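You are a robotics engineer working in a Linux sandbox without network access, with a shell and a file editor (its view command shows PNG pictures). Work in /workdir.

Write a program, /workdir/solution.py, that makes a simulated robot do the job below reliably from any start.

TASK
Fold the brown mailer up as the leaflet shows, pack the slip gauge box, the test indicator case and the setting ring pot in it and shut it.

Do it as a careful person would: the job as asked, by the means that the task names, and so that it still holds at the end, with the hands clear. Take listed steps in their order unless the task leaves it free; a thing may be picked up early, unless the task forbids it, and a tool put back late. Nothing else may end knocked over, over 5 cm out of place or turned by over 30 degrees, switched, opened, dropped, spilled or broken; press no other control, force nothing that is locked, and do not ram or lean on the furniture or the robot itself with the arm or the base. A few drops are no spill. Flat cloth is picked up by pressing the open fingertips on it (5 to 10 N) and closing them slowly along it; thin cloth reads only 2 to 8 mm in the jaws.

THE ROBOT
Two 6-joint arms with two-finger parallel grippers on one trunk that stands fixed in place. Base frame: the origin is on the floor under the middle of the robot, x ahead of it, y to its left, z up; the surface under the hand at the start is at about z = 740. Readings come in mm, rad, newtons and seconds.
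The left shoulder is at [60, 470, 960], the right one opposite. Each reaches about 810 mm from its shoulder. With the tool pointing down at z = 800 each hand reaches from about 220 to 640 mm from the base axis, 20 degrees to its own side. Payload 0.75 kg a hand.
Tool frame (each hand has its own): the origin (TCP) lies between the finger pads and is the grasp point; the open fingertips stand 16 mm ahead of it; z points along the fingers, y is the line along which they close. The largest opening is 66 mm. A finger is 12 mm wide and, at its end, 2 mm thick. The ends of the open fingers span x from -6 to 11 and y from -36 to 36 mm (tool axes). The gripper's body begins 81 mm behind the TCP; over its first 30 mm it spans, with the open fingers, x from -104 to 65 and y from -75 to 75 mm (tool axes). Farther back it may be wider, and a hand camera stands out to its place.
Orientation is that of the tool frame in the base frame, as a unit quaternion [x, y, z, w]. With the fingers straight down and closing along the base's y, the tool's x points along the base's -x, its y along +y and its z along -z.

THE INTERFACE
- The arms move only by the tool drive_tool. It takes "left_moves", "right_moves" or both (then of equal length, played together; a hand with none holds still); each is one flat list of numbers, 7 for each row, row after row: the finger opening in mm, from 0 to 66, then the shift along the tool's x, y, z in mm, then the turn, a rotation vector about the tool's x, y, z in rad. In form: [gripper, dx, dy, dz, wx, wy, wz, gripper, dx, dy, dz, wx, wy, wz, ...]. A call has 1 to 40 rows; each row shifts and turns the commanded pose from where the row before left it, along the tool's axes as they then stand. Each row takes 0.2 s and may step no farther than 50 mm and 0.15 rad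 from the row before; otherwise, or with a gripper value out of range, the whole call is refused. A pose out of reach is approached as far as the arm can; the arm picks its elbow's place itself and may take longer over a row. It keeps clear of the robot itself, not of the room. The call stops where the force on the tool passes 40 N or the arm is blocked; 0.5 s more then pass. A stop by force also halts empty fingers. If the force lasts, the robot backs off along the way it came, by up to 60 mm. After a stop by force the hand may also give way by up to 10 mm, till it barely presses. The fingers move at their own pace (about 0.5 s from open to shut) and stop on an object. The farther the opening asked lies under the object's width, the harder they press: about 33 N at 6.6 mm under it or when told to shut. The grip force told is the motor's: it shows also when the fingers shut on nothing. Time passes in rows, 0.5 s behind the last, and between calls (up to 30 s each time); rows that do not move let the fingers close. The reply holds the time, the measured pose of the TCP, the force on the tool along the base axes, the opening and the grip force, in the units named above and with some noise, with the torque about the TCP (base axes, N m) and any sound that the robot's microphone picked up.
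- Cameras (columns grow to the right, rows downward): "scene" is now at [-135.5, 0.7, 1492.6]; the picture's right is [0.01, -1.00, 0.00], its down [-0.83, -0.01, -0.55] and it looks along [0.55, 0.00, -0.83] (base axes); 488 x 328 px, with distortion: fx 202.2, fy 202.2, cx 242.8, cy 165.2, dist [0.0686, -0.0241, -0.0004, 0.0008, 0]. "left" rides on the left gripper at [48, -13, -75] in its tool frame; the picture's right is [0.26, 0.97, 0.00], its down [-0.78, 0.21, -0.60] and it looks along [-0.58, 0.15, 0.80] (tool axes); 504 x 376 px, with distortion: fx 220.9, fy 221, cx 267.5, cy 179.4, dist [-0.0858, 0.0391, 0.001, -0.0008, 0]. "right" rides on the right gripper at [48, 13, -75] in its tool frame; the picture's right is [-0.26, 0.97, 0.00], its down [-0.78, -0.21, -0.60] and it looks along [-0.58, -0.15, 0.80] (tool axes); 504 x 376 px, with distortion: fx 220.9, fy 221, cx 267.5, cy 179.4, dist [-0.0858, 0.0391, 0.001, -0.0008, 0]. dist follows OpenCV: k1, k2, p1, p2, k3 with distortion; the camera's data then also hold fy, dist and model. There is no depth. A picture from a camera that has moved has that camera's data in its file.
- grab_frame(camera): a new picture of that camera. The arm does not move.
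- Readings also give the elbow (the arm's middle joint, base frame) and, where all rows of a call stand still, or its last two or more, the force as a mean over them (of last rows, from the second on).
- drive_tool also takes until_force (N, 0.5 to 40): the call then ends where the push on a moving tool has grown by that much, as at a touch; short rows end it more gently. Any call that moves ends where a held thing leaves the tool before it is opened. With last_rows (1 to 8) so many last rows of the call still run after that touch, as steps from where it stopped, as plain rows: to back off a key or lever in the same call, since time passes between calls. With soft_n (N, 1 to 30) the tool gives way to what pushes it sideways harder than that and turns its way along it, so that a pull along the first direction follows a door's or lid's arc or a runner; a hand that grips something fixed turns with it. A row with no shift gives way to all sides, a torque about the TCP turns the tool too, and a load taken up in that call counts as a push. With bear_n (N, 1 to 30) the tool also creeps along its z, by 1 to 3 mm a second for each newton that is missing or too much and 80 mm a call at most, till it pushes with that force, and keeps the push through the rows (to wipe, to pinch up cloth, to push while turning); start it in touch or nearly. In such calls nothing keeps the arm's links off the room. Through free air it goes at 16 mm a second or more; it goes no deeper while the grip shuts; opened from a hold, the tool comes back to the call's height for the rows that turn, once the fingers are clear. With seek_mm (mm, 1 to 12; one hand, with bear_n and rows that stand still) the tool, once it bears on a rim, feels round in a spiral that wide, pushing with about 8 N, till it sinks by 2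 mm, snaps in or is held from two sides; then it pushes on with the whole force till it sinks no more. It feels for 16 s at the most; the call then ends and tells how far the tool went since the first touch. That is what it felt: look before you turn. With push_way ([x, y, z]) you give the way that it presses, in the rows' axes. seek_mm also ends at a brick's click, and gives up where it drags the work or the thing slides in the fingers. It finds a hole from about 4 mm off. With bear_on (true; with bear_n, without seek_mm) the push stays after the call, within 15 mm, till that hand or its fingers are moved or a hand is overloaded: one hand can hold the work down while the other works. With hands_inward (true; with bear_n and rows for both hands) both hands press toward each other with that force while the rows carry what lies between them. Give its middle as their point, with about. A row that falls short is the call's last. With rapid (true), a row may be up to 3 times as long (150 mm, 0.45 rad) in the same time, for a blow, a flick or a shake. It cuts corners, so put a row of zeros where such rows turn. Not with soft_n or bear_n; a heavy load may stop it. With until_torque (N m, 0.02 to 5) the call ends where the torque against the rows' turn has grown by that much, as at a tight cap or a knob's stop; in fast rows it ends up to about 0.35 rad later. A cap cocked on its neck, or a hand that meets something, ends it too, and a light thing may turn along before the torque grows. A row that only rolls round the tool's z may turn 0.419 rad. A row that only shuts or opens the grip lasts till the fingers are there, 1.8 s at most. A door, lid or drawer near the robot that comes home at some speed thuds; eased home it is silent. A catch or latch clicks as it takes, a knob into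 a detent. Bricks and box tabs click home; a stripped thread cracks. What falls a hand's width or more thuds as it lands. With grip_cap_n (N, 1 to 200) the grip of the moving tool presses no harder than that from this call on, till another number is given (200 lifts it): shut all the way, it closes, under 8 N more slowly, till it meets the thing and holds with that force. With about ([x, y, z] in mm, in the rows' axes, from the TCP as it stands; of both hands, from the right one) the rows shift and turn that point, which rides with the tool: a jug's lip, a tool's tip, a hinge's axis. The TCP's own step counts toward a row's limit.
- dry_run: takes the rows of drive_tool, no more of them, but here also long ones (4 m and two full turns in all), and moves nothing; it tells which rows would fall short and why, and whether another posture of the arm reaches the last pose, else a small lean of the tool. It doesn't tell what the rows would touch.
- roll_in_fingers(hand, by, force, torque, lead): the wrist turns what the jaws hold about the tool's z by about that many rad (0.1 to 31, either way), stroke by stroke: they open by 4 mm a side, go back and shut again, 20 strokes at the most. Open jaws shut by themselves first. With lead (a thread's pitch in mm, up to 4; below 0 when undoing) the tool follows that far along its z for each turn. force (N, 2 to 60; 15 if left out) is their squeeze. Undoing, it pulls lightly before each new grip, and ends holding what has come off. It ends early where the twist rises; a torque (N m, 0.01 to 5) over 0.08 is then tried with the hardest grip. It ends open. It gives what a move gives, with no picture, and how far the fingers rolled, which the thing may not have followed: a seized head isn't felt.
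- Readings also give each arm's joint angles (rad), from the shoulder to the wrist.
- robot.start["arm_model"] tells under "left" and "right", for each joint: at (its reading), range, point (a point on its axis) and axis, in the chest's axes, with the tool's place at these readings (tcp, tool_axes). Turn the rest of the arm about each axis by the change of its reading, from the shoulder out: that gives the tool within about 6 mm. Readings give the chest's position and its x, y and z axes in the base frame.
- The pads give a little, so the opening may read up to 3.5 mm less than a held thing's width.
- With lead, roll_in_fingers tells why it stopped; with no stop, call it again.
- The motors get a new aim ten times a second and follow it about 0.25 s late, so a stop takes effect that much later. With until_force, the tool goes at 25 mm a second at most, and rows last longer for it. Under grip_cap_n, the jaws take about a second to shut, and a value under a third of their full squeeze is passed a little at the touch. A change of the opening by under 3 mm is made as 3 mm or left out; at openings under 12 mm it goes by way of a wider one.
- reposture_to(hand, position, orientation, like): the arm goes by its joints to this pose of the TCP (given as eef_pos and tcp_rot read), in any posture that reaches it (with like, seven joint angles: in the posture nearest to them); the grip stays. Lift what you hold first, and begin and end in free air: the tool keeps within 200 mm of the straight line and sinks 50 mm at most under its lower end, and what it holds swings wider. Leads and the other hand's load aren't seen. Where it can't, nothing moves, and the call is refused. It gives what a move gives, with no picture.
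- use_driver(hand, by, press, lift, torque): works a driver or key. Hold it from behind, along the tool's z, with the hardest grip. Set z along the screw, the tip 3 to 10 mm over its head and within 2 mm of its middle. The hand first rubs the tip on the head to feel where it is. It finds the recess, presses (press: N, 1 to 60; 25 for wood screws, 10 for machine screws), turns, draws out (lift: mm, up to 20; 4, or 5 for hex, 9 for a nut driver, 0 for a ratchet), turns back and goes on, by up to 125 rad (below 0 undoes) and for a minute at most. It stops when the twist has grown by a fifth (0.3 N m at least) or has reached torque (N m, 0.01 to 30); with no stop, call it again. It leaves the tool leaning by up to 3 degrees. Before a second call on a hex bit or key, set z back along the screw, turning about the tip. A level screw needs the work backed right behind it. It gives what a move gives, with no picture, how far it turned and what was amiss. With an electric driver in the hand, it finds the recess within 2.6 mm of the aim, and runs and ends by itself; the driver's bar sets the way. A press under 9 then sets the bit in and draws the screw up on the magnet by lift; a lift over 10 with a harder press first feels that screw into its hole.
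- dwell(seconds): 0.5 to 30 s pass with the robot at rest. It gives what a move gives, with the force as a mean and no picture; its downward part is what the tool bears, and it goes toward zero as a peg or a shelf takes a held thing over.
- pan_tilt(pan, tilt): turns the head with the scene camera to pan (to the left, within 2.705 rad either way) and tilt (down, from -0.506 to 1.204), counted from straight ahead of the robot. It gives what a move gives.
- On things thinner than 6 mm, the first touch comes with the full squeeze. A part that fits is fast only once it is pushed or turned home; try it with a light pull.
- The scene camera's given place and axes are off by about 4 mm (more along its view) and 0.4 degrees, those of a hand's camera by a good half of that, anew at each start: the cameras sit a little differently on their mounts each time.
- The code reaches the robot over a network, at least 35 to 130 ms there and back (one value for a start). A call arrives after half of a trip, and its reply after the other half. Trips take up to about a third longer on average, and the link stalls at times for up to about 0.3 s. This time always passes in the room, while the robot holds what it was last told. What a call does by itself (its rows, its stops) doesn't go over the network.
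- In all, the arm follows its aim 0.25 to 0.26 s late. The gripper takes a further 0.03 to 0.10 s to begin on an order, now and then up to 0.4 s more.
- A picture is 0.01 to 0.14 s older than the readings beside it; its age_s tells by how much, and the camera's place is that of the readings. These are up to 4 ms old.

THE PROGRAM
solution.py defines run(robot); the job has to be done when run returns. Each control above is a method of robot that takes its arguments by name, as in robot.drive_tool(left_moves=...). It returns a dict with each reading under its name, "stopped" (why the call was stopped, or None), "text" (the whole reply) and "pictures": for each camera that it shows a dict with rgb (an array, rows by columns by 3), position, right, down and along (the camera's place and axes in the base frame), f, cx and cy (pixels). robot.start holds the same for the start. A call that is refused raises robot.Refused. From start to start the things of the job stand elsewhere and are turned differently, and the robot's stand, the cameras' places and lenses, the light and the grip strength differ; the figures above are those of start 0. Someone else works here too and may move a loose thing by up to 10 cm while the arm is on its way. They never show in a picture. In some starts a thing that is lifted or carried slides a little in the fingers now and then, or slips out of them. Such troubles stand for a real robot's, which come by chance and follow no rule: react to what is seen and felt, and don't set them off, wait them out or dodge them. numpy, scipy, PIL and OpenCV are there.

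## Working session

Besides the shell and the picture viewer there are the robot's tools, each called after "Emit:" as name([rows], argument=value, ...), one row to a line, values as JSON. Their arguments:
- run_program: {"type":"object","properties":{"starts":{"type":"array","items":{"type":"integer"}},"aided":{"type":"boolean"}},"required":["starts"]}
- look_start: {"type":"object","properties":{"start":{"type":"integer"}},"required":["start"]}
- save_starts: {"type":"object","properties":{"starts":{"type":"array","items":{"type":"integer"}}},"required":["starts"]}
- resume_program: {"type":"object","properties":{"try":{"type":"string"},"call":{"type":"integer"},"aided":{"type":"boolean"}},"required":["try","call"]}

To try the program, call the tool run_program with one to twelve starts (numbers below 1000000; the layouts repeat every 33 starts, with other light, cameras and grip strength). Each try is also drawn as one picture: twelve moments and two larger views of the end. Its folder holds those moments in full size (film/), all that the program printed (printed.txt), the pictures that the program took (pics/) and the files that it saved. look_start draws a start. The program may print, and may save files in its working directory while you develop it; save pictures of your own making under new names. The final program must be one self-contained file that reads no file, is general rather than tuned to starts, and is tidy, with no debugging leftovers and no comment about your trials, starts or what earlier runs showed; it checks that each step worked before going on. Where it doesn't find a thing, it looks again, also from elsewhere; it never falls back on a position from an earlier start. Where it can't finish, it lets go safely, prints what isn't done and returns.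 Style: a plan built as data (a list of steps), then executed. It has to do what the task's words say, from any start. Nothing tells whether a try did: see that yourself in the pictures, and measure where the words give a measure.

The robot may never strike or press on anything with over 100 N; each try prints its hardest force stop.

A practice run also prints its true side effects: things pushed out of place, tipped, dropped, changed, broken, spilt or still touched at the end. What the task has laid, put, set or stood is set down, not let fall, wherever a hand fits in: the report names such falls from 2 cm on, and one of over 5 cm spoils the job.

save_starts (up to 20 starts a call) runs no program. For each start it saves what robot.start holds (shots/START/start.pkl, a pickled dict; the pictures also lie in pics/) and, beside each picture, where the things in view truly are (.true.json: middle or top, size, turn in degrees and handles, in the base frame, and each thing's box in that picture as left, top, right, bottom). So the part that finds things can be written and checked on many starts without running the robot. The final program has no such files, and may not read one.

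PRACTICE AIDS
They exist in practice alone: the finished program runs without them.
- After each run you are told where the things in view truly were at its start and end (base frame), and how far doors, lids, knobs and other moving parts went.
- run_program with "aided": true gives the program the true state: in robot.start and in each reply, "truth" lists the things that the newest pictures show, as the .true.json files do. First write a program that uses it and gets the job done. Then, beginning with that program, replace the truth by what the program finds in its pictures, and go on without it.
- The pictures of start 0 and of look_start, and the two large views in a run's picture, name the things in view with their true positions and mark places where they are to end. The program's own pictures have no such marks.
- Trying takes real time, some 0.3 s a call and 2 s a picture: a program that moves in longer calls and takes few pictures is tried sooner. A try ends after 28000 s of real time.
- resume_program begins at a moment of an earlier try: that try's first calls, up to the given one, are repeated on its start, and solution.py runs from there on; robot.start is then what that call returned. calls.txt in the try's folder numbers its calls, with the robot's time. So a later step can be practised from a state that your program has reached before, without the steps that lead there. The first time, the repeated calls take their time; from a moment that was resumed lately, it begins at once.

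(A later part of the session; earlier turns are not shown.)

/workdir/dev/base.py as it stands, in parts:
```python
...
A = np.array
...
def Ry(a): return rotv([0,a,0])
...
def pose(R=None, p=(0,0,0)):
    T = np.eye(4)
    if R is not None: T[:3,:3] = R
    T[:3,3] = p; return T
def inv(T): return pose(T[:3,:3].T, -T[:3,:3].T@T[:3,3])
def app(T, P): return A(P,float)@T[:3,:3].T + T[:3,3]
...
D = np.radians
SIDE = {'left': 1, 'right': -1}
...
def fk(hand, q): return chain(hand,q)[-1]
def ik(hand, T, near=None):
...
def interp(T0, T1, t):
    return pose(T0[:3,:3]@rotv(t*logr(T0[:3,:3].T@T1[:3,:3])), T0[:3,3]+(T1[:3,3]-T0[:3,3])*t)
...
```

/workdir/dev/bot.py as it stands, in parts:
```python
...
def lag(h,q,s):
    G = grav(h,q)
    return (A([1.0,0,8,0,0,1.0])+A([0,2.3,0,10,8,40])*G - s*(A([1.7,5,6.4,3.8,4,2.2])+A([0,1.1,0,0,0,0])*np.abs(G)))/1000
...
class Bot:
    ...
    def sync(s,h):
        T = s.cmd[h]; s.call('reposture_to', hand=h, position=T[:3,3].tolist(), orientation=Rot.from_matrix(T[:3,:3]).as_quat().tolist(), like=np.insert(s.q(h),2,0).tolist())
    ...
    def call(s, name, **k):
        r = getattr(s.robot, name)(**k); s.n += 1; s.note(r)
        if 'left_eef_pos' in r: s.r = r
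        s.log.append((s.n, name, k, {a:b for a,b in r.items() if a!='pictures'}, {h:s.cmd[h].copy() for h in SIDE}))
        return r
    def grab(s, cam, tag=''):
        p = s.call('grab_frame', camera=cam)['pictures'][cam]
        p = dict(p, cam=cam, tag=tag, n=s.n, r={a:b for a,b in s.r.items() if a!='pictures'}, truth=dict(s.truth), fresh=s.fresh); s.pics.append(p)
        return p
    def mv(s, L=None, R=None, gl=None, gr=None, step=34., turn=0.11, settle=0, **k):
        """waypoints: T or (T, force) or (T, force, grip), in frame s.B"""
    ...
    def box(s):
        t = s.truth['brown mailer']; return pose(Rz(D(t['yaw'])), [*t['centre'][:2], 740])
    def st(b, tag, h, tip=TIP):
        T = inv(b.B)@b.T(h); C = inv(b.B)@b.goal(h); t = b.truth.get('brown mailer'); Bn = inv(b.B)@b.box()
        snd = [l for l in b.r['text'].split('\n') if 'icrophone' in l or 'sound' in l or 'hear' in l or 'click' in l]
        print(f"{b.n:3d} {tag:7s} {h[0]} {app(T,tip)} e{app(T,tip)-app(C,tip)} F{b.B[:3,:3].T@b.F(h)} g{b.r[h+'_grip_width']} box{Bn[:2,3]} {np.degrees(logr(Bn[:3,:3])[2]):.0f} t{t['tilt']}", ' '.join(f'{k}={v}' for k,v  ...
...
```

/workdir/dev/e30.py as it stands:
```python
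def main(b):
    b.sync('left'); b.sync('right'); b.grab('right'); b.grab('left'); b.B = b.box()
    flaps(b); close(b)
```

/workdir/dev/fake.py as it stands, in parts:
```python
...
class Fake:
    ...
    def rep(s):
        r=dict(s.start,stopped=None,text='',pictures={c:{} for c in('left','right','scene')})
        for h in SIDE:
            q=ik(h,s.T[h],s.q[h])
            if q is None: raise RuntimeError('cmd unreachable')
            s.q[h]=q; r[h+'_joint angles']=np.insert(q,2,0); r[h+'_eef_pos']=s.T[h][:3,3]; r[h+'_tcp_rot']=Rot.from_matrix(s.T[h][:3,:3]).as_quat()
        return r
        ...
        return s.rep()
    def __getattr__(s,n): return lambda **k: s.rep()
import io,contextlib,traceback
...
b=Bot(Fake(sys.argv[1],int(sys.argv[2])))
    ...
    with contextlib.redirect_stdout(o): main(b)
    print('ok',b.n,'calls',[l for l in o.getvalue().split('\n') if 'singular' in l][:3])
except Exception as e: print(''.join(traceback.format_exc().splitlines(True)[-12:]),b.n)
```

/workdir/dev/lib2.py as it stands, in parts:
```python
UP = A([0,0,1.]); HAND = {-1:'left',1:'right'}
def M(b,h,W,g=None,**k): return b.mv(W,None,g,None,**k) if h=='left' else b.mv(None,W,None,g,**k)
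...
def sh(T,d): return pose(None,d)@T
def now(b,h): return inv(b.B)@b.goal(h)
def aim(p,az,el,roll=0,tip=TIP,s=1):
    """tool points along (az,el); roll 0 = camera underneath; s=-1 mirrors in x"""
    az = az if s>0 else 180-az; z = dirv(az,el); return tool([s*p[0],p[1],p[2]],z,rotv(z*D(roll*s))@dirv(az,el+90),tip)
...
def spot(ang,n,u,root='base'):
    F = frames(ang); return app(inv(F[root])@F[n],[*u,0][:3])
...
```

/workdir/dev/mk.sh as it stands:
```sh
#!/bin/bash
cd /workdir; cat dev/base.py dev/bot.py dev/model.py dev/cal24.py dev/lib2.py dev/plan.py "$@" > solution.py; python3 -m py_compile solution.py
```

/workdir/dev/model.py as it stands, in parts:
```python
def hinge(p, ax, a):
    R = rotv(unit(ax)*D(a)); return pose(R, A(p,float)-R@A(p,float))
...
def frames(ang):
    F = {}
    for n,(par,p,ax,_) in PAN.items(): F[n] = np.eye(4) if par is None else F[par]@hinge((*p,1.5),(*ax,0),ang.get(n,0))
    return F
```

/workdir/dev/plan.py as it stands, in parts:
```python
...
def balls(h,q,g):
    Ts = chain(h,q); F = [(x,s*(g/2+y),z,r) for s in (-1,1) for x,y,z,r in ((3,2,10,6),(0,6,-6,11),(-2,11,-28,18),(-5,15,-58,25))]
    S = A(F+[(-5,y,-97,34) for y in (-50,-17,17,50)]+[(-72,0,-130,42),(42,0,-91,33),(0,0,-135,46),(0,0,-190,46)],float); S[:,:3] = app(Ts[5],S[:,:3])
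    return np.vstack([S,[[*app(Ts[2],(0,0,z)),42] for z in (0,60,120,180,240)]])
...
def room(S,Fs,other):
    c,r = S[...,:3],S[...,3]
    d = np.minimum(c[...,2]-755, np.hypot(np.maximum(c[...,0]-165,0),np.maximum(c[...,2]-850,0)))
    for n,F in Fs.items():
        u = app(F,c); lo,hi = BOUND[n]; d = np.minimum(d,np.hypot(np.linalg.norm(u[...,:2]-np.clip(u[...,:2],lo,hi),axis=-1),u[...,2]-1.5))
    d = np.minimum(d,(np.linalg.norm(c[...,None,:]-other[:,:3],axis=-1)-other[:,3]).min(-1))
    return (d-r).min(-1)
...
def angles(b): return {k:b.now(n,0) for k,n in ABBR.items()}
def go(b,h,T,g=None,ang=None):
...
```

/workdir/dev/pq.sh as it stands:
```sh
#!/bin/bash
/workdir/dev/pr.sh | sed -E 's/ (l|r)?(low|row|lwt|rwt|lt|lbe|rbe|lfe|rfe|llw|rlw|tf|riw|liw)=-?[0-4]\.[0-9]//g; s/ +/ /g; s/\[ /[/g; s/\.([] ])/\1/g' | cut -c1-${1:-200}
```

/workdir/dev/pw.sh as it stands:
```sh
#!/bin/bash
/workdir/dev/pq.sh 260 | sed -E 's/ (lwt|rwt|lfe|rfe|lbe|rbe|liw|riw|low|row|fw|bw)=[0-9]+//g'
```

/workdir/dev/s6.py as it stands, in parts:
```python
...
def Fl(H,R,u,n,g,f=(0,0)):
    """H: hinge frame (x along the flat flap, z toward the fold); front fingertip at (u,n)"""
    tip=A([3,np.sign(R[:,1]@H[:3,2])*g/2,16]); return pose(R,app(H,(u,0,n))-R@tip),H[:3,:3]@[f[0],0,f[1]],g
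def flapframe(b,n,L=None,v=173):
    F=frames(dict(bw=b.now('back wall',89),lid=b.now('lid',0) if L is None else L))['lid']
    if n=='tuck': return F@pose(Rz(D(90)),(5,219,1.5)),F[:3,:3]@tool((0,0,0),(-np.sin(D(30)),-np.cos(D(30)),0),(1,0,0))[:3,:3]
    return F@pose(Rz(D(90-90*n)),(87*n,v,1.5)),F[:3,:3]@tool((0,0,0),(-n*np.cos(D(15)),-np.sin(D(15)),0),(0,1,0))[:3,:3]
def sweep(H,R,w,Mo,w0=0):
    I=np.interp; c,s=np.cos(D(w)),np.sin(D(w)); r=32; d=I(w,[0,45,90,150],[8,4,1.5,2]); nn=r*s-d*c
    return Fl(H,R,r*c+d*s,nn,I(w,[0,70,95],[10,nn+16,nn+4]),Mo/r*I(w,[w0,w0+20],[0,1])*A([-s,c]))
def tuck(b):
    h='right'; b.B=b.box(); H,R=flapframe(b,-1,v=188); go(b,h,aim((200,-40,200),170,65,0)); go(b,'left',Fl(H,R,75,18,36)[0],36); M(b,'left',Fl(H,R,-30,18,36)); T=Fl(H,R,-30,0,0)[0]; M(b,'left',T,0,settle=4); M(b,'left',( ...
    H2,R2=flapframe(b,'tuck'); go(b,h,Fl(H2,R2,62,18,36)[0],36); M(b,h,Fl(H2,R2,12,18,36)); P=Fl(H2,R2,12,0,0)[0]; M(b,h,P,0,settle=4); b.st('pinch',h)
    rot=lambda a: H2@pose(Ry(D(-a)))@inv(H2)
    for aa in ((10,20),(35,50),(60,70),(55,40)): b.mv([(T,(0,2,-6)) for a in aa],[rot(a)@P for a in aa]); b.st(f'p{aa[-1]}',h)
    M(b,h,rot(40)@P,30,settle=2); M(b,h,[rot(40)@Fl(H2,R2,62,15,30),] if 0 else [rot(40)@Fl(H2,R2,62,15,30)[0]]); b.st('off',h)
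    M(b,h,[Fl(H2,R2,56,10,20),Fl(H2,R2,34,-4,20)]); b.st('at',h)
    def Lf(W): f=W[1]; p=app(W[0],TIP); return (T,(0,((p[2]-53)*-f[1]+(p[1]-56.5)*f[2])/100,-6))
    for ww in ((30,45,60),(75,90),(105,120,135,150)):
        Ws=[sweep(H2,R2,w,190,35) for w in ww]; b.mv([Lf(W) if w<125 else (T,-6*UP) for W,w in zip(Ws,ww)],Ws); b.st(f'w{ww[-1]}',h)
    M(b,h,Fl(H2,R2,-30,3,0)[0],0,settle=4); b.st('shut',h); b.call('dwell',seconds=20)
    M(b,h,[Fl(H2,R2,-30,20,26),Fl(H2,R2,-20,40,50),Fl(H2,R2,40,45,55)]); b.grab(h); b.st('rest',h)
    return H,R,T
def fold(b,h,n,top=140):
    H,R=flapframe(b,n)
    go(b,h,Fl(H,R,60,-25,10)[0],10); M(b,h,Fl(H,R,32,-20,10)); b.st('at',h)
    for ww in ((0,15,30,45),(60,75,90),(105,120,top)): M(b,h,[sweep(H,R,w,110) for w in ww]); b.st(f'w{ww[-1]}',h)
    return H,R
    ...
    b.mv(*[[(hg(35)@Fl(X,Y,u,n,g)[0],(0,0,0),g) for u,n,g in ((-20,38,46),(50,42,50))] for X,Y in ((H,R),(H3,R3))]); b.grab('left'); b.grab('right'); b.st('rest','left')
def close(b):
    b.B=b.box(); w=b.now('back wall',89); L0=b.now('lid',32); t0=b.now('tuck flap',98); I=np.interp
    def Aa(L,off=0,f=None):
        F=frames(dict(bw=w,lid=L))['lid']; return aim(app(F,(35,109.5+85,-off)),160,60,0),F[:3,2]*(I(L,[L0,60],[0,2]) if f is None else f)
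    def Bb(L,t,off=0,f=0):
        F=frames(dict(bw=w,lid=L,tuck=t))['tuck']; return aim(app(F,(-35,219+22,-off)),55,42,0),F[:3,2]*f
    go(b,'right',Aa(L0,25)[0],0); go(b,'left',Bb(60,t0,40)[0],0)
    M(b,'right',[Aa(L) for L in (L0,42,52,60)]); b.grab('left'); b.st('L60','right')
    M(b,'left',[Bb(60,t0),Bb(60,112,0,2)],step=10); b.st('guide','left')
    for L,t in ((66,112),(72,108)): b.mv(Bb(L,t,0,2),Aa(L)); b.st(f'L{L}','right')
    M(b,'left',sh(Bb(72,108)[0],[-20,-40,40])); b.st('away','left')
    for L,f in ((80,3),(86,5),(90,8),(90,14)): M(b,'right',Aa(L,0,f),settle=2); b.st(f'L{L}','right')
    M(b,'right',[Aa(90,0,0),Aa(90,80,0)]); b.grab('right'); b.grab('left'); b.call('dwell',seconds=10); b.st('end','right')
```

```bash
cd /workdir; dev/pw.sh
```

```text
/workdir/runs/055_start24
 10 grip l [-320.7 49.1 11.2] e[-0.7 -0.9 -1.8] F[-0.9 -2.9 3.1] g41.3 box[0 0] 0 t0 
 14 down l [52.8 3 15 ] e[1.1 -0 -0.2] F[-4.1 -1.7 0.7] g41.3 box[0 1] -1 t0 
 15 open l [54 3.5 16.3] e[2.3 0.5 0.1] F[-1.3 -0.1 -0.8] g47.6 box[2 0] 0 t0 
[52 4 13] 0.0 0
 22 grip l [-348.5 -32.6 12.1] e[-0.5 0.4 -0.9] F[-0.3 -1 2.5] g45.2 box[0 0] 0 t0 
 26 down l [-47.6 3.5 16.4] e[2 0.5 0.8] F[1.6 -0.9 1.2] g45.2 box[0 0] 0 t0 
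 27 open l [-49.5 3.8 15.6] e[0.1 0.8 -1 ] F[0.1 0.1 -0.6] g51.5 box[0 0] 0 t0 
[-50 4 13] -1.0 0
 34 grip l [-349.3 -111.8 12.7] e[-0.3 -0.8 -1.3] F[-0.9 -2.4 3.8] g41.0 box[0 0] 0 t0 
 38 down l [2.6 -2.3 12.7] e[0.6 0.7 0.7] F[-3.6 -1.8 0.9] g41.0 box[0 0] 0 t0 
 39 open l [4.4 -2.4 13.4] e[2.4 0.6 0.4] F[-0.6 -0.3 -0.8] g46.8 box[0 0] 0 t0 
[3 -1 13] -1.0 0
 46 hold l [-56.9 57.4 133.7] e[0.1 -0.2 0.8] F[1.9 1.7 9 ] g2.0 box[0 0] 0 t0 
 49 pinch r [4.6 56.6 175.7] e[-0.4 -0.3 -0.3] F[-0.3 0.8 4.1] g2.0 box[0 0] 0 t0 
 50 p20 r [4.9 53.3 175.7] e[-0.1 0.6 0.5] F[-4.8 4.8 -0.6] g2.3 box[0 0] 0 t0 tf=17 
 51 p50 r [4.4 46.8 172.5] e[-0.6 -0.9 0.8] F[1.1 -1 2 ] g2.3 box[0 0] 0 t0 tf=46 
 52 p70 r [4 44.9 168.8] e[-1 -0.7 0.7] F[-1.8 0.7 1.5] g2.3 box[0 1] 0 t0 tf=67 
 53 p40 r [3.7 48.3 173.7] e[-1.3 -0.9 0.6] F[-3.3 1.6 -5.4] g2.0 box[0 1] 0 t0 tf=40 
 55 off r [4.6 16.9 211 ] e[-0.4 -0.1 -0.5] F[-3 1.6 -1.3] g30.0 box[0 1] 0 t0 tf=32 
 56 at r [5.5 72.3 197.5] e[0.5 1.4 -0.5] F[2.8 -2.9 -0.5] g20.3 box[0 1] 0 t0 tf=32 
 57 w60 r [5.9 48.5 179.5] e[0.9 -1 -3.3] F[1.6 3.4 6.1] g36.7 box[-1 1] 0 t0 tf=68 
 58 w90 r [5.8 44.4 164.7] e[0.8 0.3 -0.8] F[-3.6 3.2 4.7] g37.8 box[-1 2] 0 t0 tf=95 
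 59 w150 r [2.8 53.7 151.5] e[-2.2 3.7 14.2] F[4.5 -8.8 14.7] g26.5 box[-2 5] 2 t1 tf=124 
 60 shut r [1.6 55.9 151.5] e[-3.4 2 17.5] F[8.2 -6.5 14.8] g26.1 box[-3 6] 3 t2 tf=124 
 63 rest r [5.6 40.7 204.2] e[0.6 1.3 0.2] F[-0.8 0.4 -1.9] g55.4 box[-3 7] 3 t0 tf=74 
 66 at r [118.4 82.6 117.7] e[-0.6 -1 0.2] F[0.7 -2.3 1.2] g10.1 box[-3 7] 2 t0 tf=74 
 67 w45 r [111.6 51.2 118.1] e[-0.9 -0.9 0.1] F[2.2 4.9 -2.7] g26.1 box[-5 2] -1 t0 tf=74 rlw=39 
 68 w90 r [86.6 44.5 119.7] e[-1.9 -1.3 1.5] F[2.5 0.9 -0.7] g38.6 box[-5 1] -2 t0 tf=74 rlw=87 
 69 w140 r [66.9 53.3 119.7] e[3.2 3.8 1.6] F[4.5 -3.6 1.6] g26.1 box[-5 3] 0 t0 tf=74 rlw=133 
 74 free l [-149.3 58.3 134 ] e[-2.3 0.7 1.1] F[1.4 3.3 -2.9] g24.2 box[-5 4] 0 t0 tf=74 rlw=124 
 76 at l [-118.3 79.9 118.9] e[0.7 -2.5 1.2] F[-1 -3.7 1.9] g10.1 box[-6 4] 0 t0 tf=74 rlw=124 
 77 w45 l [-105.7 42.5 118.7] e[6.7 -8.3 0.7] F[0.1 3.5 -3.1] g26.5 box[-2 -9] 11 t0 llw=7 tf=74 rlw=123 
 78 w90 l [-83.1 38.9 119.6] e[5.4 -5.7 1.4] F[-1.7 -1 0.4] g38.6 box[-7 -16] 18 t0 tf=74 rlw=99 
 79 w140 l [-65.7 52.3 121.6] e[-2 4 3.5] F[-2.1 -3.2 1.9] g25.7 box[-7 -16] 18 t0 tf=74 rlw=98 
 80 L25 l [-68.6 28.8 106 ] e[-4.9 3.5 -4.8] F[1.7 3.7 -1.7] g25.4 box[-11 -27] 22 t0 lt=6 tf=74 rlw=94 
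 81 L55 l [-66.6 3.3 88.6] e[-2.9 2.4 0.1] F[0.1 1 1.5] g25.7 box[-9 -48] 31 t0 tf=74 rlw=86 
 86 rest l [-137.9 10.1 101 ] e[-0.9 0.9 1 ] F[1.1 1.9 -2.7] g49.9 box[-11 -45] 36 t0 tf=74 rlw=66 
 92 L60 r [36.4 -16.3 97.6] e[1.4 -0.3 -0.9] F[0.4 3.9 -0.1] g0.0 box[-5.7 -58.9] -28 t0 lt=10 tf=74 rlw=64 
 93 guide l [-34.5 -32.9 89 ] e[0.5 9.6 0.9] F[1.7 -0.2 0.1] g0.0 box[-5.7 -58.9] -28 t0 lt=10 tf=74 rlw=64 
 94 L66 r [36.6 -19.3 92 ] e[1.6 0.9 1.3] F[1.1 2.5 2.6] g0.0 box[-5.7 -58.9] -28 t0 lt=14 tf=75 rlw=64 
 95 L72 r [36.3 -19.5 90.8] e[1.3 4.1 8.3] F[3.1 -1.7 18.7] g0.0 box[-5.7 -58.9] -28 t0 lt=14 tf=76 rlw=64 
 96 away l [-55.8 -90.8 109.3] e[-0.8 -1.8 2.6] F[0.6 -0.8 -1.8] g0.0 box[-5.7 -58.9] -28 t0 lt=15 tf=76 rlw=64 
 97 L80 r [36.2 -18.3 91 ] e[1.2 8.4 20 ] F[4.4 -6.7 30.7] g0.0 box[-5.7 -58.9] -28 t0 lt=17 tf=76 rlw=64 
ERR RuntimeError('stopped in row 3 (right hand): the force on the tool passed its limit at 41 N (the readings are from after the stop); the commanded pose is now the measured one')
```

```bash
cd /workdir
python3 - <<'E'
s=open('/workdir/dev/s6.py').read()
s=s.replace("flapframe(b,-1,v=188)","flapframe(b,-1,v=170)").replace("M(b,'left',Fl(H,R,-30,18,36)); T=Fl(H,R,-30,0,0)[0]","M(b,'left',Fl(H,R,-12,18,36)); T=Fl(H,R,-12,0,0)[0]").replace("f[2])/100,-6)","f[2])/85,-6)")
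i=s.index('def fold('); j=s.index('def close(')
s=s[:i]+'''def fold(b,h,n,top=150):
    H,R=flapframe(b,n)
    go(b,h,Fl(H,R,60,-25,10)[0],10); M(b,h,Fl(H,R,32,-20,10)); b.st('at',h)
    for ww in ((0,15,30,45),(60,75,90),(105,120,135,top)): M(b,h,[sweep(H,R,w,110) for w in ww]); b.st(f'w{ww[-1]}',h)
    T=Fl(H,R,-30,4.5,0)[0]; M(b,h,T,0,settle=4); b.st('shut',h); return H,R,T
def flaps(b):
    H,R,T=tuck(b); H3,R3,T3=fold(b,'right',1); M(b,'right',(T3,-8*UP))
    M(b,'left',T); M(b,'left',Fl(H,R,-12,12,24),settle=2); M(b,'left',Fl(H,R,60,12,24)); b.grab('left'); b.st('free','left')
    H,R,T=fold(b,'left',-1); L0=b.now('lid',0); hg=lambda L: hinge(spot(dict(bw=b.now('back wall',89)),'lid',(0,109.5,1.5)),(1,0,0),L-L0)
    f=lambda L: A([0,np.interp(L,[0,12,25],[0,-2,0]),np.interp(L,[0,20,55],[-6,-4,-2])])
    for LL in ((5,15,25),(35,45,55)): b.mv([(hg(L)@T,f(L)) for L in LL],[(hg(L)@T3,f(L)) for L in LL]); b.st(f'L{LL[-1]}','left')
    b.mv([hg(45)@T,hg(32)@T],[hg(45)@T3,hg(32)@T3])
    b.mv(*[[(hg(32)@Fl(X,Y,u,n,g)[0],(0,0,0),g) for u,n,g in ((-30,20,26),(-20,40,48),(50,42,50))] for X,Y in ((H,R),(H3,R3))]); b.grab('left'); b.grab('right'); b.st('rest','left')
'''+s[j:]
open('/workdir/dev/s6.py','w').write(s)
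E
dev/mk.sh dev/s5.py dev/s6.py dev/e30.py; python3 dev/fake.py 055_start24 40
```

```text
ok 68 calls []
```

Emit:
resume_program(try="055_start24", call=271, aided=true)

```text
start 24: the program ran to its end; ended at 712 s after 59 calls; force stops 0; side effects: parcel tray was pushed out of place; parcel lid is still touched; parcel right roll is still touched; parcel right inner is still touched; parcel flap is still touched; picture: runs/056_start24/film.png
truly, at the start (base frame, mm): brown mailer middle [348.0, -96.0, 741.0], turned -87.0 degrees; slip gauge box middle [553.0, 241.0, 754.0], turned -89.0 degrees; brown mailer inside top [352.0, -96.0, 743.0], turned -87.0 degrees; test indicator case middle [473.0, 246.0, 754.0], turned -98.0 degrees; setting ring pot middle [395.0, 250.0, 754.0], turned -93.0 degrees; outgoing tray middle [473.0, 246.0, 747.0], turned -93.0 degrees; red banana plug middle [552.0, 345.0, 746.0], turned -90.0 degrees; red banana plug middle [552.0, 385.0, 746.0], turned -90.0 degrees; yellow banana plug middle [552.0, 430.0, 746.0], turned -90.0 degrees; brown mailer front wall middle [265.0, -99.0, 741.0], turned to 0.0 degrees (shut 90.0, open 0.0); brown mailer left front ear middle [261.0, 20.0, 741.0], turned to -0.0 degrees (shut 90.0, open 0.0); brown mailer left outer wall middle [342.0, 29.0, 741.0], turned to -0.0 degrees (shut 90.0, open 0.0); brown mailer left inner wall middle [340.0, 88.0, 741.0], turned to 0.0 degrees (shut 90.0, open 0.0); brown mailer left wall top middle [341.0, 59.0, 741.0], turned to 0.0 degrees (shut 90.0, open 0.0); brown mailer right front ear middle [272.0, -219.0, 741.0], turned to -0.0 degrees (shut 90.0, open 0.0); brown mailer back wall middle [431.0, -92.0, 741.0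], turned to -0.0 degrees (shut 90.0, open 0.0)
truly, at the end (base frame, mm): brown mailer middle [252.0, -18.0, 747.0], turned -101.0 degrees; slip gauge box middle [218.0, -80.0, 745.0], turned -13.0 degrees; brown mailer inside top [256.0, -19.0, 750.0], turned -101.0 degrees; brown mailer lid middle [251.0, -27.0, 861.0], turned to 11.5 degrees (shut 90.0, open 0.0); brown mailer left wall top middle [250.0, 75.0, 804.0], turned to 80.0 degrees (shut 90.0, open 0.0); brown mailer tuck flap middle [226.0, -24.0, 884.0], turned to 159.9 degrees (shut 90.0, open 0.0); brown mailer back wall middle [293.0, -30.0, 792.0], turned to 91.5 degrees (shut 90.0, open 0.0); brown mailer right lid wing middle [229.0, -130.0, 853.0], turned to 5.5 degrees (shut 90.0, open 0.0); brown mailer left inner wall middle [259.0, 71.0, 780.0], turned to 99.1 degrees (shut 90.0, open 0.0); brown mailer left lid wing middle [270.0, 77.0, 870.0], turned to 1.3 degrees (shut 90.0, open 0.0); brown mailer left outer wall middle [261.0, 78.0, 779.0], turned to 89.6 degrees (shut 90.0, open 0.0); brown mailer right back ear middle [254.0, -118.0, 774.0], turned to 89.5 degrees (shut 90.0, open 0.0); brown mailer right wall top middle [215.0, -111.0, 789.0], turned to 80.3 degrees (shut 90.0, open 0.0); brown mailer right inner wall middle [225.0, -108.0, 766.0], turned to 98.9 degrees (shut 90.0, open 0.0); brown mailer right outer wall middle [224.0, -115.0, 764.0], turned to 89.6 degrees (shut 90.0, open 0.0); outgoing tray middle [356.0, 331.0, 747.0], turned -90.0 degrees
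truly, parts that move: brown mailer front wall turns from 90 (shut) to 0 (open) degrees: 0 at the start, 0 to 89.5 on the way, 89.5 at the end; brown mailer left front ear turns from 90 (shut) to 0 (open) degrees: -0 at the start, -0 to 89.5 on the way, 89.5 at the end; brown mailer left outer wall turns from 90 (shut) to 0 (open) degrees: -0 at the start, -0 to 89.6 on the way, 89.6 at the end; brown mailer left inner wall turns from 90 (shut) to 0 (open) degrees: 0 at the start, 0 to 99.3 on the way, 99.1 at the end; brown mailer left wall top turns from 90 (shut) to 0 (open) degrees: 0 at the start, 0 to 80 on the way, 80 at the end; brown mailer right front ear turns from 90 (shut) to 0 (open) degrees: -0 at the start, -0 to 89.5 on the way, 89.5 at the end; brown mailer back wall turns from 90 (shut) to 0 (open) degrees: -0 at the start, -0 to 91.5 on the way, 91.5 at the end; brown mailer lid turns from 90 (shut) to 0 (open) degrees: 0.3 at the start, -1.9 to 11.5 on the way, 11.5 at the end
```

```bash
cd /workdir; dev/pw.sh | tail -n +8
```

```text
 18 off r [4.2 18.7 211.8] e[-0.8 -0.6 -0.2] F[-4.3 2.5 -1.7] g30.0 box[0 1] 0 t0 tf=31 
 19 at r [6.3 73.3 196.8] e[1.3 0.4 -1 ] F[2.9 -5.4 -0.8] g20.3 box[0 1] 0 t0 tf=31 
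 20 w60 r [5.4 49.6 179.2] e[0.4 -1.8 -3.6] F[3.2 1 5.5] g36.7 box[-1 2] -1 t0 tf=63 
 21 w90 r [5.5 45.5 168.3] e[0.5 -0.2 2.6] F[-4.8 4.3 5 ] g38.6 box[-1 2] -2 t0 tf=86 
 22 w150 r [6.9 57.5 140 ] e[1.9 6.2 2.6] F[1.3 -5.1 5.4] g22.2 box[-1 3] 0 t0 tf=156 
 23 shut r [7.1 58.8 138.8] e[2.1 3.8 4.8] F[5.4 -3.8 4.9] g5.5 box[0 4] 1 t0 tf=172 
 26 rest r [6.6 42.1 203.2] e[1.6 0.5 -1 ] F[-0.7 0.5 -1.3] g55.0 box[0 4] 1 t0 tf=104 
 29 at r [118.4 80.6 118.3] e[-0.6 -1.6 0.6] F[0.6 -3.4 1.7] g9.4 box[0 4] 1 t0 tf=104 
 30 w45 r [113.9 51.4 118.4] e[1.4 0.8 0.3] F[3 4.2 -3.3] g26.5 box[-5 -4] -4 t0 tf=104 rlw=18 
 31 w90 r [92.2 49.7 120.2] e[3.7 5.3 2.1] F[3.3 3.3 -0.4] g37.8 box[-11 -12] -10 t0 tf=104 rlw=16 
 32 w150 r [66.4 58.5 119.9] e[6.1 8.3 1.9] F[2 -1 1.1] g22.2 box[-12 -12] -10 t0 tf=104 rlw=8 
 33 shut r [58.8 53.6 118.1] e[1.8 1 0 ] F[1.4 -2.1 1.3] g0.0 box[-10 -12] -8 t0 tf=104 rlw=6 
 38 free l [-148 57.7 115.8] e[-1 0.2 0.8] F[1.4 3.4 -2.8] g24.2 box[-10 -12] -9 t0 tf=104 rlw=6 
 40 at l [-117.6 79.3 118.1] e[1.4 -2.4 0.1] F[-1.5 -3.2 2.5] g10.1 box[-10 -12] -9 t0 tf=104 rlw=6 
 41 w45 l [-104.3 41.2 117.5] e[8.2 -9 -0.5] F[1.5 4 -4 ] g26.5 box[9 -32] -1 t0 tf=104 rlw=6 
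 42 w90 l [-82.3 40.3 120.8] e[6.2 -3.6 2.7] F[-1.9 -1.8 1.6] g37.8 box[13 -39] 3 t0 tf=104 rlw=6 
 43 w150 l [-62.9 56 121 ] e[-2.6 6.2 3 ] F[-2.1 -1.7 1 ] g21.8 box[13 -39] 3 t0 tf=104 rlw=6 
 44 shut l [-57.2 52.3 118.2] e[-0.2 0.1 0.2] F[-1.4 -2.5 1.6] g0.0 box[13 -39] 3 t0 tf=104 rlw=6 
 45 L25 l [-58.9 28.2 105.9] e[-1.9 1.3 -5.6] F[1.2 3.7 -1.9] g0.0 box[13 -49] 0 t0 lt=9 tf=104 rlw=7 
 46 L55 l [-58.3 5.4 88.2] e[-1.3 3.2 -1.5] F[-0.2 0.6 1.5] g0.0 box[12 -91] 0 t0 lt=6 tf=104 rlw=9 
 50 rest l [-136.6 9.3 101.5] e[0.4 -0.1 0.4] F[0.5 2.1 -2.7] g51.1 box[11 -98] 0 t0 rlw=6 
 56 L60 r [35.7 -20.4 95.6] e[0.7 -1.9 -1 ] F[-1.2 -0.8 4.2] g0.0 box[-10 -39] -10 t24 lt=5 tf=104 rlw=6 
 57 guide l [-34.4 -45.4 84 ] e[0.6 -0.6 -1.4] F[-1.7 -3.2 0.4] g0.0 box[-10 -39] -11 t23 lt=6 tf=157 rlw=6 
 58 L66 r [34.6 -22 92.4] e[-0.4 0.5 3.7] F[2.7 -0.9 9.7] g0.0 box[-10 -39] -11 t23 lt=9 tf=159 rlw=6 
ERR RuntimeError("left hand out of reach, approached as far as the arm can: row 1 (row 1: the arm would meet the robot's body; short by 12.0 mm and 0.0 rad)")
```

```bash
cd /workdir
python3 - <<'E'
s=open('/workdir/dev/s6.py').read()
i=s.index('def fold(')
s=s[:i]+'''def wings(b):
    b.B=b.box(); HR=[flapframe(b,n,v=175) for n in (-1,1)]; rot=lambda H,a: H@pose(Ry(D(-a)))@inv(H); Z=np.zeros(3)
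    both=lambda f,**k: b.mv(*[f(*x) for x in HR],**k)
    for h,(H,R) in zip(SIDE,HR): go(b,h,Fl(H,R,65,15,30)[0],30)
    both(lambda H,R: Fl(H,R,12,15,30)); P=lambda H,R: Fl(H,R,12,0,0)[0]; both(P,gl=0,gr=0,settle=4); b.st('pinch','left'); b.st('','right')
    for aa in ((10,20,35),(50,65,80,88),(75,60,48)): both(lambda H,R: [rot(H,a)@P(H,R) for a in aa]); b.st(f'p{aa[-1]}','left')
    both(lambda H,R: rot(H,48)@P(H,R),gl=24,gr=24,settle=2); both(lambda H,R: [(rot(H,48)@Fl(H,R,58,12,24)[0],Z,24),(rot(H,20)@Fl(H,R,62,12,24)[0],Z,24),Fl(H,R,46,10,24)]); b.st('off','left')
    for ww in ((45,60,75,90),(105,120,135,150)): both(lambda H,R: [sweep(H,R,w,100,60) for w in ww]); b.st(f'w{ww[-1]}','left'); b.st('','right')
    T=lambda H,R: Fl(H,R,-30,4.5,0)[0]; both(T,gl=0,gr=0,settle=4); b.st('shut','left'); b.st('','right')
    L0=b.now('lid',0); hg=lambda L: hinge(spot(dict(bw=b.now('back wall',89)),'lid',(0,109.5,1.5)),(1,0,0),L-L0)
    f=lambda L: A([0,np.interp(L,[0,12,25],[0,-2,0]),np.interp(L,[0,20,55],[-6,-4,-2])])
    for LL in ((0,5,15,25),(35,45,58,45,34)): both(lambda H,R: [(hg(L)@T(H,R),f(L)) for L in LL]); b.st(f'L{LL[-1]}','left')
    both(lambda H,R: [(hg(34)@Fl(H,R,u,n,g)[0],Z,g) for u,n,g in ((-30,20,26),(-20,40,48),(50,42,50))]); b.grab('left'); b.grab('right'); b.st('rest','left')
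def close(b):
    b.B=b.box(); w=b.now('back wall',89); L0=b.now('lid',32); t0=b.now('tuck flap',98); I=np.interp
    def Aa(L,off=0,f=None):
        F=frames(dict(bw=w,lid=L))['lid']; return aim(app(F,(20,109.5+85,-off)),195,52,0),F[:3,2]*(I(L,[L0,60],[0,2]) if f is None else f)
    def Bb(L,t,off=0,f=0):
        F=frames(dict(bw=w,lid=L,tuck=t))['tuck']; return aim(app(F,(-25,219+22,-off)),55,38,0),F[:3,2]*f
    go(b,'right',Aa(L0,25)[0],0); go(b,'left',Bb(60,t0,40)[0],0)
    M(b,'right',[Aa(L) for L in (L0,42,52,60)]); b.grab('left'); b.st('L60','right')
    M(b,'left',[Bb(60,t0),Bb(60,112,0,1.5)],step=10); b.st('guide','left')
    for L,t in ((66,112),(72,108)): b.mv(Bb(L,t,0,1.5),Aa(L)); b.st(f'L{L}','right')
    M(b,'left',sh(Bb(72,108)[0],[-20,-40,40])); b.st('away','left')
    for L,f in ((80,3),(86,5),(90,8),(90,14)): M(b,'right',Aa(L,0,f),settle=2); b.st(f'L{L}','right')
    M(b,'right',[Aa(90,0,0),Aa(90,80,0)]); b.grab('right'); b.grab('left'); b.call('dwell',seconds=10); b.st('end','right')
'''
open('/workdir/dev/s6.py','w').write(s)
E
cat > dev/e30.py <<'E'
def main(b):
    b.sync('right'); b.grab('right'); b.B = b.box(); H,R=flapframe(b,-1,v=170); b.g['left']=0
    M(b,'left',Fl(H,R,-12,12,24),settle=2); M(b,'left',Fl(H,R,65,12,24)); b.sync('left'); b.grab('left'); b.grab('right')
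    wings(b); close(b)
E
dev/mk.sh dev/s5.py dev/s6.py dev/e30.py; python3 dev/fake.py 056_start24 25; sed -n '296,299p' runs/056_start24/calls.txt
```

```text
Traceback (most recent call last):
  File "/workdir/dev/fake.py", line 28, in <module>
    with contextlib.redirect_stdout(o): main(b)
                                        ~~~~^^^
  File "<string>", line 394, in main
  File "<string>", line 370, in wings
  File "<string>", line 367, in <lambda>
  File "<string>", line 142, in mv
RuntimeError: limit left [0.79, 0.54, 2.17, 3.12, 0.83, 0.02]
 13
296 647.2 s drive_tool
297 647.3 s grab_frame
298 656.0 s drive_tool
299 657.1 s drive_tool
```

```bash
cd /workdir; cat >> dev/plan.py <<'E'
def flipq(q): return A([q[0],q[1],q[2],q[3]-np.pi*np.sign(q[3]),-q[4],q[5]-np.pi*np.sign(q[5])])
def jgo(b,h,T,sign=1):
    q=ik(h,b.B@T); q=(q if sign>0 else flipq(q))-b.off[h]; q0=b.qd[h]; o=HAND[SIDE[h]]
    Fs = {n:inv(b.B@F) for n,F in frames(angles(b)).items()}
    print('jgo',h,np.round(q0,1),np.round(q,1),room(A([balls(h,q0+(q-q0)*t,b.g[h]) for t in np.linspace(0,1,9)]),Fs,balls(o,b.qd[o],b.g[o])).round())
    b.s[h]=np.sign(q-q0); b.qd[h]=b.qv[h]=q; b.f[h]=np.zeros(3); b.cmd[h]=T=fk(h,q-lag(h,q,b.s[h]))
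    r=b.call('reposture_to', hand=h, position=T[:3,3].tolist(), orientation=Rot.from_matrix(T[:3,:3]).as_quat().tolist(), like=np.insert(q,2,0).tolist())
    print(r['time_s'],(b.q(h)-q)*1000)
E
python3 - <<'E'
s=open('/workdir/dev/s6.py').read()
s=s.replace("def flapframe(b,n,L=None,v=173):","def flapframe(b,n,L=None,v=173,cam=1):").replace("-np.sin(D(15)),0),(0,1,0))","-np.sin(D(15)),0),(0,cam,0))")
s=s.replace("flapframe(b,n,v=175)","flapframe(b,n,v=168,cam=-1)")
s=s.replace("for h,(H,R) in zip(SIDE,HR): go(b,h,Fl(H,R,65,15,30)[0],30)","for h,s,(H,R) in zip(SIDE,(-1,1),HR): go(b,h,aim((200,30,150),170,70,0,s=s),30); jgo(b,h,sh(Fl(H,R,100,15,30)[0],30*UP),-1)\n    both(lambda H,R: Fl(H,R,60,15,30))")
s=s.replace("b.grab('left'); b.grab('right'); b.st('rest','left')\n","b.grab('left'); b.grab('right'); b.st('rest','left')\n    both(lambda H,R: sh(Fl(H,R,110,15,30)[0],30*UP))\n    for h,s in zip(SIDE,(-1,1)): jgo(b,h,aim((200,30,150),170,70,0,s=s))\n")
open('/workdir/dev/s6.py','w').write(s)
s=open('/workdir/dev/fake.py').read()
s=s.replace("    def __getattr__","    def reposture_to(s,hand,position,orientation,like):\n        s.T[hand]=pose(Rot.from_quat(orientation).as_matrix(),position); s.q[hand]=np.delete(A(like),2); return s.rep()\n    def __getattr__").replace("if 'singular' in l][:3]","if 'singular' in l or 'jgo' in l][:5]")
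open('/workdir/dev/fake.py','w').write(s)
E
dev/mk.sh dev/s5.py dev/s6.py dev/e30.py; python3 dev/fake.py 056_start24 25
```

```text
ok 47 calls ['jgo left [ 0.6  0.3  1.8  0.3  0.9 -1. ] [ 0.2  0.6  1.9 -1.5 -1.2  0.7] [ 69.  81.  97. 100. 102. 100.  90.  60.  57.]', 'jgo right [ 0.5  0.3  1.8  0.4  0.9 -1.1] [ 0.1  0.6  1.9 -1.6 -1.3  0.7] [ 71.  89. 103. 111. 114. 110. 105.  75.  60.]', 'jgo left [ 0.2  0.6  1.9 -1.5 -1.3  0.7] [ 0.6  0.3  1.8  0.3  0.9 -1. ] [ 69.  61.  88. 106. 107. 104.  96.  79.  70.]', 'jgo right [ 0.1  0.6  1.9 -1.6 -1.3  0.7] [ 0.5  0.3  1.8  0.4  0.9 -1.1] [ 71.  75. 105. 116. 120. 115. 105.  86.  72.]']
```

Emit:
resume_program(try="056_start24", call=297, aided=true)

```text
start 24: the program ran to its end; ended at 740 s after 47 calls; force stops 0; side effects: parcel tray was pushed out of place; picture: runs/057_start24/film.png
truly, at the start (base frame, mm): brown mailer middle [348.0, -96.0, 741.0], turned -87.0 degrees; slip gauge box middle [553.0, 241.0, 754.0], turned -89.0 degrees; brown mailer inside top [352.0, -96.0, 743.0], turned -87.0 degrees; test indicator case middle [473.0, 246.0, 754.0], turned -98.0 degrees; setting ring pot middle [395.0, 250.0, 754.0], turned -93.0 degrees; outgoing tray middle [473.0, 246.0, 747.0], turned -93.0 degrees; red banana plug middle [552.0, 345.0, 746.0], turned -90.0 degrees; red banana plug middle [552.0, 385.0, 746.0], turned -90.0 degrees; yellow banana plug middle [552.0, 430.0, 746.0], turned -90.0 degrees; brown mailer front wall middle [265.0, -99.0, 741.0], turned to 0.0 degrees (shut 90.0, open 0.0); brown mailer left front ear middle [261.0, 20.0, 741.0], turned to -0.0 degrees (shut 90.0, open 0.0); brown mailer left outer wall middle [342.0, 29.0, 741.0], turned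 to -0.0 degrees (shut 90.0, open 0.0); brown mailer left inner wall middle [340.0, 88.0, 741.0], turned to 0.0 degrees (shut 90.0, open 0.0); brown mailer left wall top middle [341.0, 59.0, 741.0], turned to 0.0 degrees (shut 90.0, open 0.0); brown mailer right front ear middle [272.0, -219.0, 741.0], turned to -0.0 degrees (shut 90.0, open 0.0); brown mailer back wall middle [431.0, -92.0, 741.0], turned to -0.0 degrees (shut 90.0, open 0.0)
truly, at the end (base frame, mm): brown mailer middle [404.0, -14.0, 741.0], turned -90.0 degrees; slip gauge box middle [408.0, -69.0, 753.0], turned 4.0 degrees; brown mailer inside top [408.0, -14.0, 743.0], turned -90.0 degrees; test indicator case middle [405.0, 38.0, 753.0], turned -3.0 degrees; setting ring pot middle [400.0, -17.0, 753.0], turned 0.0 degrees; brown mailer tuck flap middle [367.0, -14.0, 849.0], turned to 103.4 degrees (shut 90.0, open 0.0); brown mailer lid middle [419.0, -14.0, 832.0], turned to 45.9 degrees (shut 90.0, open 0.0); brown mailer right lid wing middle [405.0, -97.0, 819.0], turned to 101.3 degrees (shut 90.0, open 0.0); brown mailer front wall middle [347.0, -14.0, 768.0], turned to 89.5 degrees (shut 90.0, open 0.0); brown mailer left lid wing middle [405.0, 69.0, 819.0], turned to 101.2 degrees (shut 90.0, open 0.0); brown mailer right wall top middle [404.0, -109.0, 795.0], turned to 80.2 degrees (shut 90.0, open 0.0); brown mailer left front ear middle [372.0, 81.0, 767.0], turned to 89.5 degrees (shut 90.0, open 0.0); brown mailer left wall top middle [404.0, 81.0, 795.0], turned to 79.9 degrees (shut 90.0, open 0.0); brown mailer right inner wall middle [404.0, -106.0, 770.0], turned to 98.9 degrees (shut 90.0, open 0.0); brown mailer left inner wall middle [404.0, 77.0, 770.0], turned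 to 99.2 degrees (shut 90.0, open 0.0); brown mailer left outer wall middle [404.0, 84.0, 768.0], turned to 89.6 degrees (shut 90.0, open 0.0)
truly, parts that move: brown mailer front wall turns from 90 (shut) to 0 (open) degrees: 0 at the start, 0 to 89.5 on the way, 89.5 at the end; brown mailer left front ear turns from 90 (shut) to 0 (open) degrees: -0 at the start, -0 to 89.5 on the way, 89.5 at the end; brown mailer left outer wall turns from 90 (shut) to 0 (open) degrees: -0 at the start, -0 to 89.6 on the way, 89.6 at the end; brown mailer left inner wall turns from 90 (shut) to 0 (open) degrees: 0 at the start, 0 to 99.2 on the way, 99.2 at the end; brown mailer left wall top turns from 90 (shut) to 0 (open) degrees: 0 at the start, 0 to 79.9 on the way, 79.9 at the end; brown mailer right front ear turns from 90 (shut) to 0 (open) degrees: -0 at the start, -0 to 89.5 on the way, 89.5 at the end; brown mailer back wall turns from 90 (shut) to 0 (open) degrees: -0 at the start, -0 to 91.5 on the way, 90.8 at the end; brown mailer lid turns from 90 (shut) to 0 (open) degrees: 0.2 at the start, -3.4 to 77.8 on the way, 45.9 at the end
```

```bash
cd /workdir; dev/pw.sh
```

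```text
/workdir/runs/057_start24
jgo left [0.6 0.3 1.8 0.3 0.9 -1 ] [0.2 0.6 1.9 -1.5 -1.2 0.7] [69 81 97 100 102 100 90 60 57]
666.1 [0 0.9 -1.5 5.2 -2.9 -5.1]
jgo right [0.5 0.3 1.8 0.4 0.9 -1.1] [0.1 0.6 1.9 -1.6 -1.3 0.7] [71 89 103 111 114 110 105 75 60]
671.9 [0.2 -0.5 0.7 -0.5 -0.2 0.5]
 15 pinch l [-98.4 56.9 113.1] e[0.6 -0.2 0.1] F[-1.7 -2 1.5] g2.0 box[1 -0] 1 t0 tf=104 
 15 r [97.9 58.1 113.4] e[-1.1 1 0.4] F[1.5 -1.7 1.6] g2.0 box[1 -0] 1 t0 tf=104 
 16 p35 l [-96.1 50.8 113.2] e[0.8 0.6 0.1] F[1.7 2.5 -3 ] g2.0 box[0 0] 0 t0 llw=33 tf=104 rlw=34 
 17 p88 l [-86.7 44.9 113.1] e[0.7 -0.2 -0 ] F[-2 -0.1 1.2] g2.0 box[0 0] 0 t0 llw=87 tf=104 rlw=87 
 18 p48 l [-94.4 48.9 112.9] e[0.6 0.8 -0.1] F[2.5 2.3 -5.3] g2.0 box[0 1] 1 t0 llw=48 tf=104 rlw=49 
 20 off l [-133.9 59.4 113.2] e[-0.9 0.3 0.2] F[-1.9 -2.9 1.2] g24.2 box[0 1] 1 t0 llw=43 tf=104 rlw=43 
 21 w90 l [-88 44.3 113.1] e[0.5 0 0 ] F[-3.8 -0.6 1.2] g37.8 box[1 -1] 0 t0 llw=93 tf=104 rlw=95 
 21 r [87 42.8 113.2] e[-1.5 -1.5 0.1] F[2.4 1.2 -1.5] g37.8 box[1 -1] 0 t0 llw=93 tf=104 rlw=95 
 22 w150 l [-67.7 60 114.1] e[-7.4 9.8 1 ] F[-4.3 -3.1 1.6] g21.8 box[0.1 6 ] 0 t0 llw=140 tf=104 rlw=140 
 22 r [67.1 59.9 115.3] e[6.8 9.6 2.3] F[3.3 -2.9 0.7] g21.8 box[0.1 6 ] 0 t0 llw=140 tf=104 rlw=140 
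 23 shut l [-65.7 61.9 114.1] e[-8.7 9.3 1 ] F[-7.3 -3.6 2.9] g5.1 box[0.1 5 ] 0 t0 llw=172 tf=104 rlw=172 
 23 r [65 61.9 114.7] e[8 9.3 1.7] F[6.9 -3.6 4 ] g5.1 box[0.1 5 ] 0 t0 llw=172 tf=104 rlw=172 
 24 L25 l [-65.2 36.9 108.5] e[-8.2 9.2 3.1] F[-6.9 -0.5 5.3] g5.1 box[0.1 5 ] 0 t0 llw=172 tf=104 lt=23 rlw=172 
 25 L34 l [-65.6 30.3 101.5] e[-8.6 10.2 1.3] F[-5.2 -0.4 0.8] g5.1 box[0.2 10 ] 0 t0 llw=172 tf=104 lt=36 rlw=172 
 28 rest l [-137.2 11 94.2] e[-0.2 1.3 1 ] F[1.6 1.8 -3.2] g48.4 box[-0.8 10 ] 1 t0 llw=101 tf=104 lt=27 rlw=102 
jgo left [0.2 0.6 1.9 -1.5 -1.3 0.7] [0.6 0.3 1.8 0.3 0.9 -1 ] [89 103 119 134 132 122 115 109 103]
704.8 [-2.4 0.5 3 4.3 -5.9 -5.6]
jgo right [0.1 0.6 1.9 -1.6 -1.3 0.7] [0.5 0.3 1.8 0.4 0.9 -1.1] [87 102 120 136 133 122 112 115 103]
708.1 [-1.1 1.9 -3.8 1.2 4.6 -3.9]
 35 L60 r [20.8 -12.9 99.9] e[0.8 2.6 1 ] F[-0.4 3.1 0.9] g0.0 box[-0 -1] -1 t0 llw=101 tf=104 lt=57 rlw=101 
 36 guide l [-22.9 -45.4 87.8] e[2.1 -3.3 -0.7] F[-2.3 -4.3 1.6] g0.0 box[-0 -1] -1 t0 llw=101 tf=117 lt=57 rlw=101 
 37 L66 r [20.6 -16.7 92.6] e[0.6 3.1 1.5] F[-0 1.5 5.4] g0.0 box[0 0] -1 t0 llw=101 tf=117 lt=64 rlw=101 
 38 L72 r [20.7 -19.5 84.3] e[0.7 3.6 1.4] F[-0.8 2.5 3.2] g0.0 box[0 1] -2 t0 llw=101 tf=117 lt=70 rlw=101 
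 39 away l [-43.4 -88.5 106.9] e[1.6 0.1 -0.3] F[2.5 1.3 -1.8] g0.0 box[0 1] -2 t0 llw=101 tf=104 lt=71 rlw=101 
 40 L80 r [20.5 -22.7 75.7] e[0.5 3.6 4.3] F[2.8 -0.4 10.2] g0.0 box[0 1] -2 t0 llw=101 tf=104 lt=76 rlw=101 
 41 L86 r [19.4 -22 75.2] e[-0.6 5.7 12.5] F[7.6 -2.7 21.2] g0.0 box[-1 1] -2 t0 llw=101 tf=103 lt=77 rlw=102 
 42 L90 r [19.4 -21.7 75 ] e[-0.6 6.3 18.3] F[9.6 -6 27.1] g0.0 box[-1 1] -2 t0 llw=101 tf=103 lt=77 rlw=102 
 43 L90 r [19 -21.1 74.5] e[-1 7 17.8] F[10 -5.7 34 ] g0.0 box[-1 1] -2 t0 llw=101 tf=103 lt=78 rlw=103 
 47 end r [20.3 -25 139.9] e[0.3 2.4 3.2] F[-0.9 1.2 -1.6] g0.0 box[-2 1.1] -2 t0 llw=101 tf=103 lt=46 rlw=101 
```

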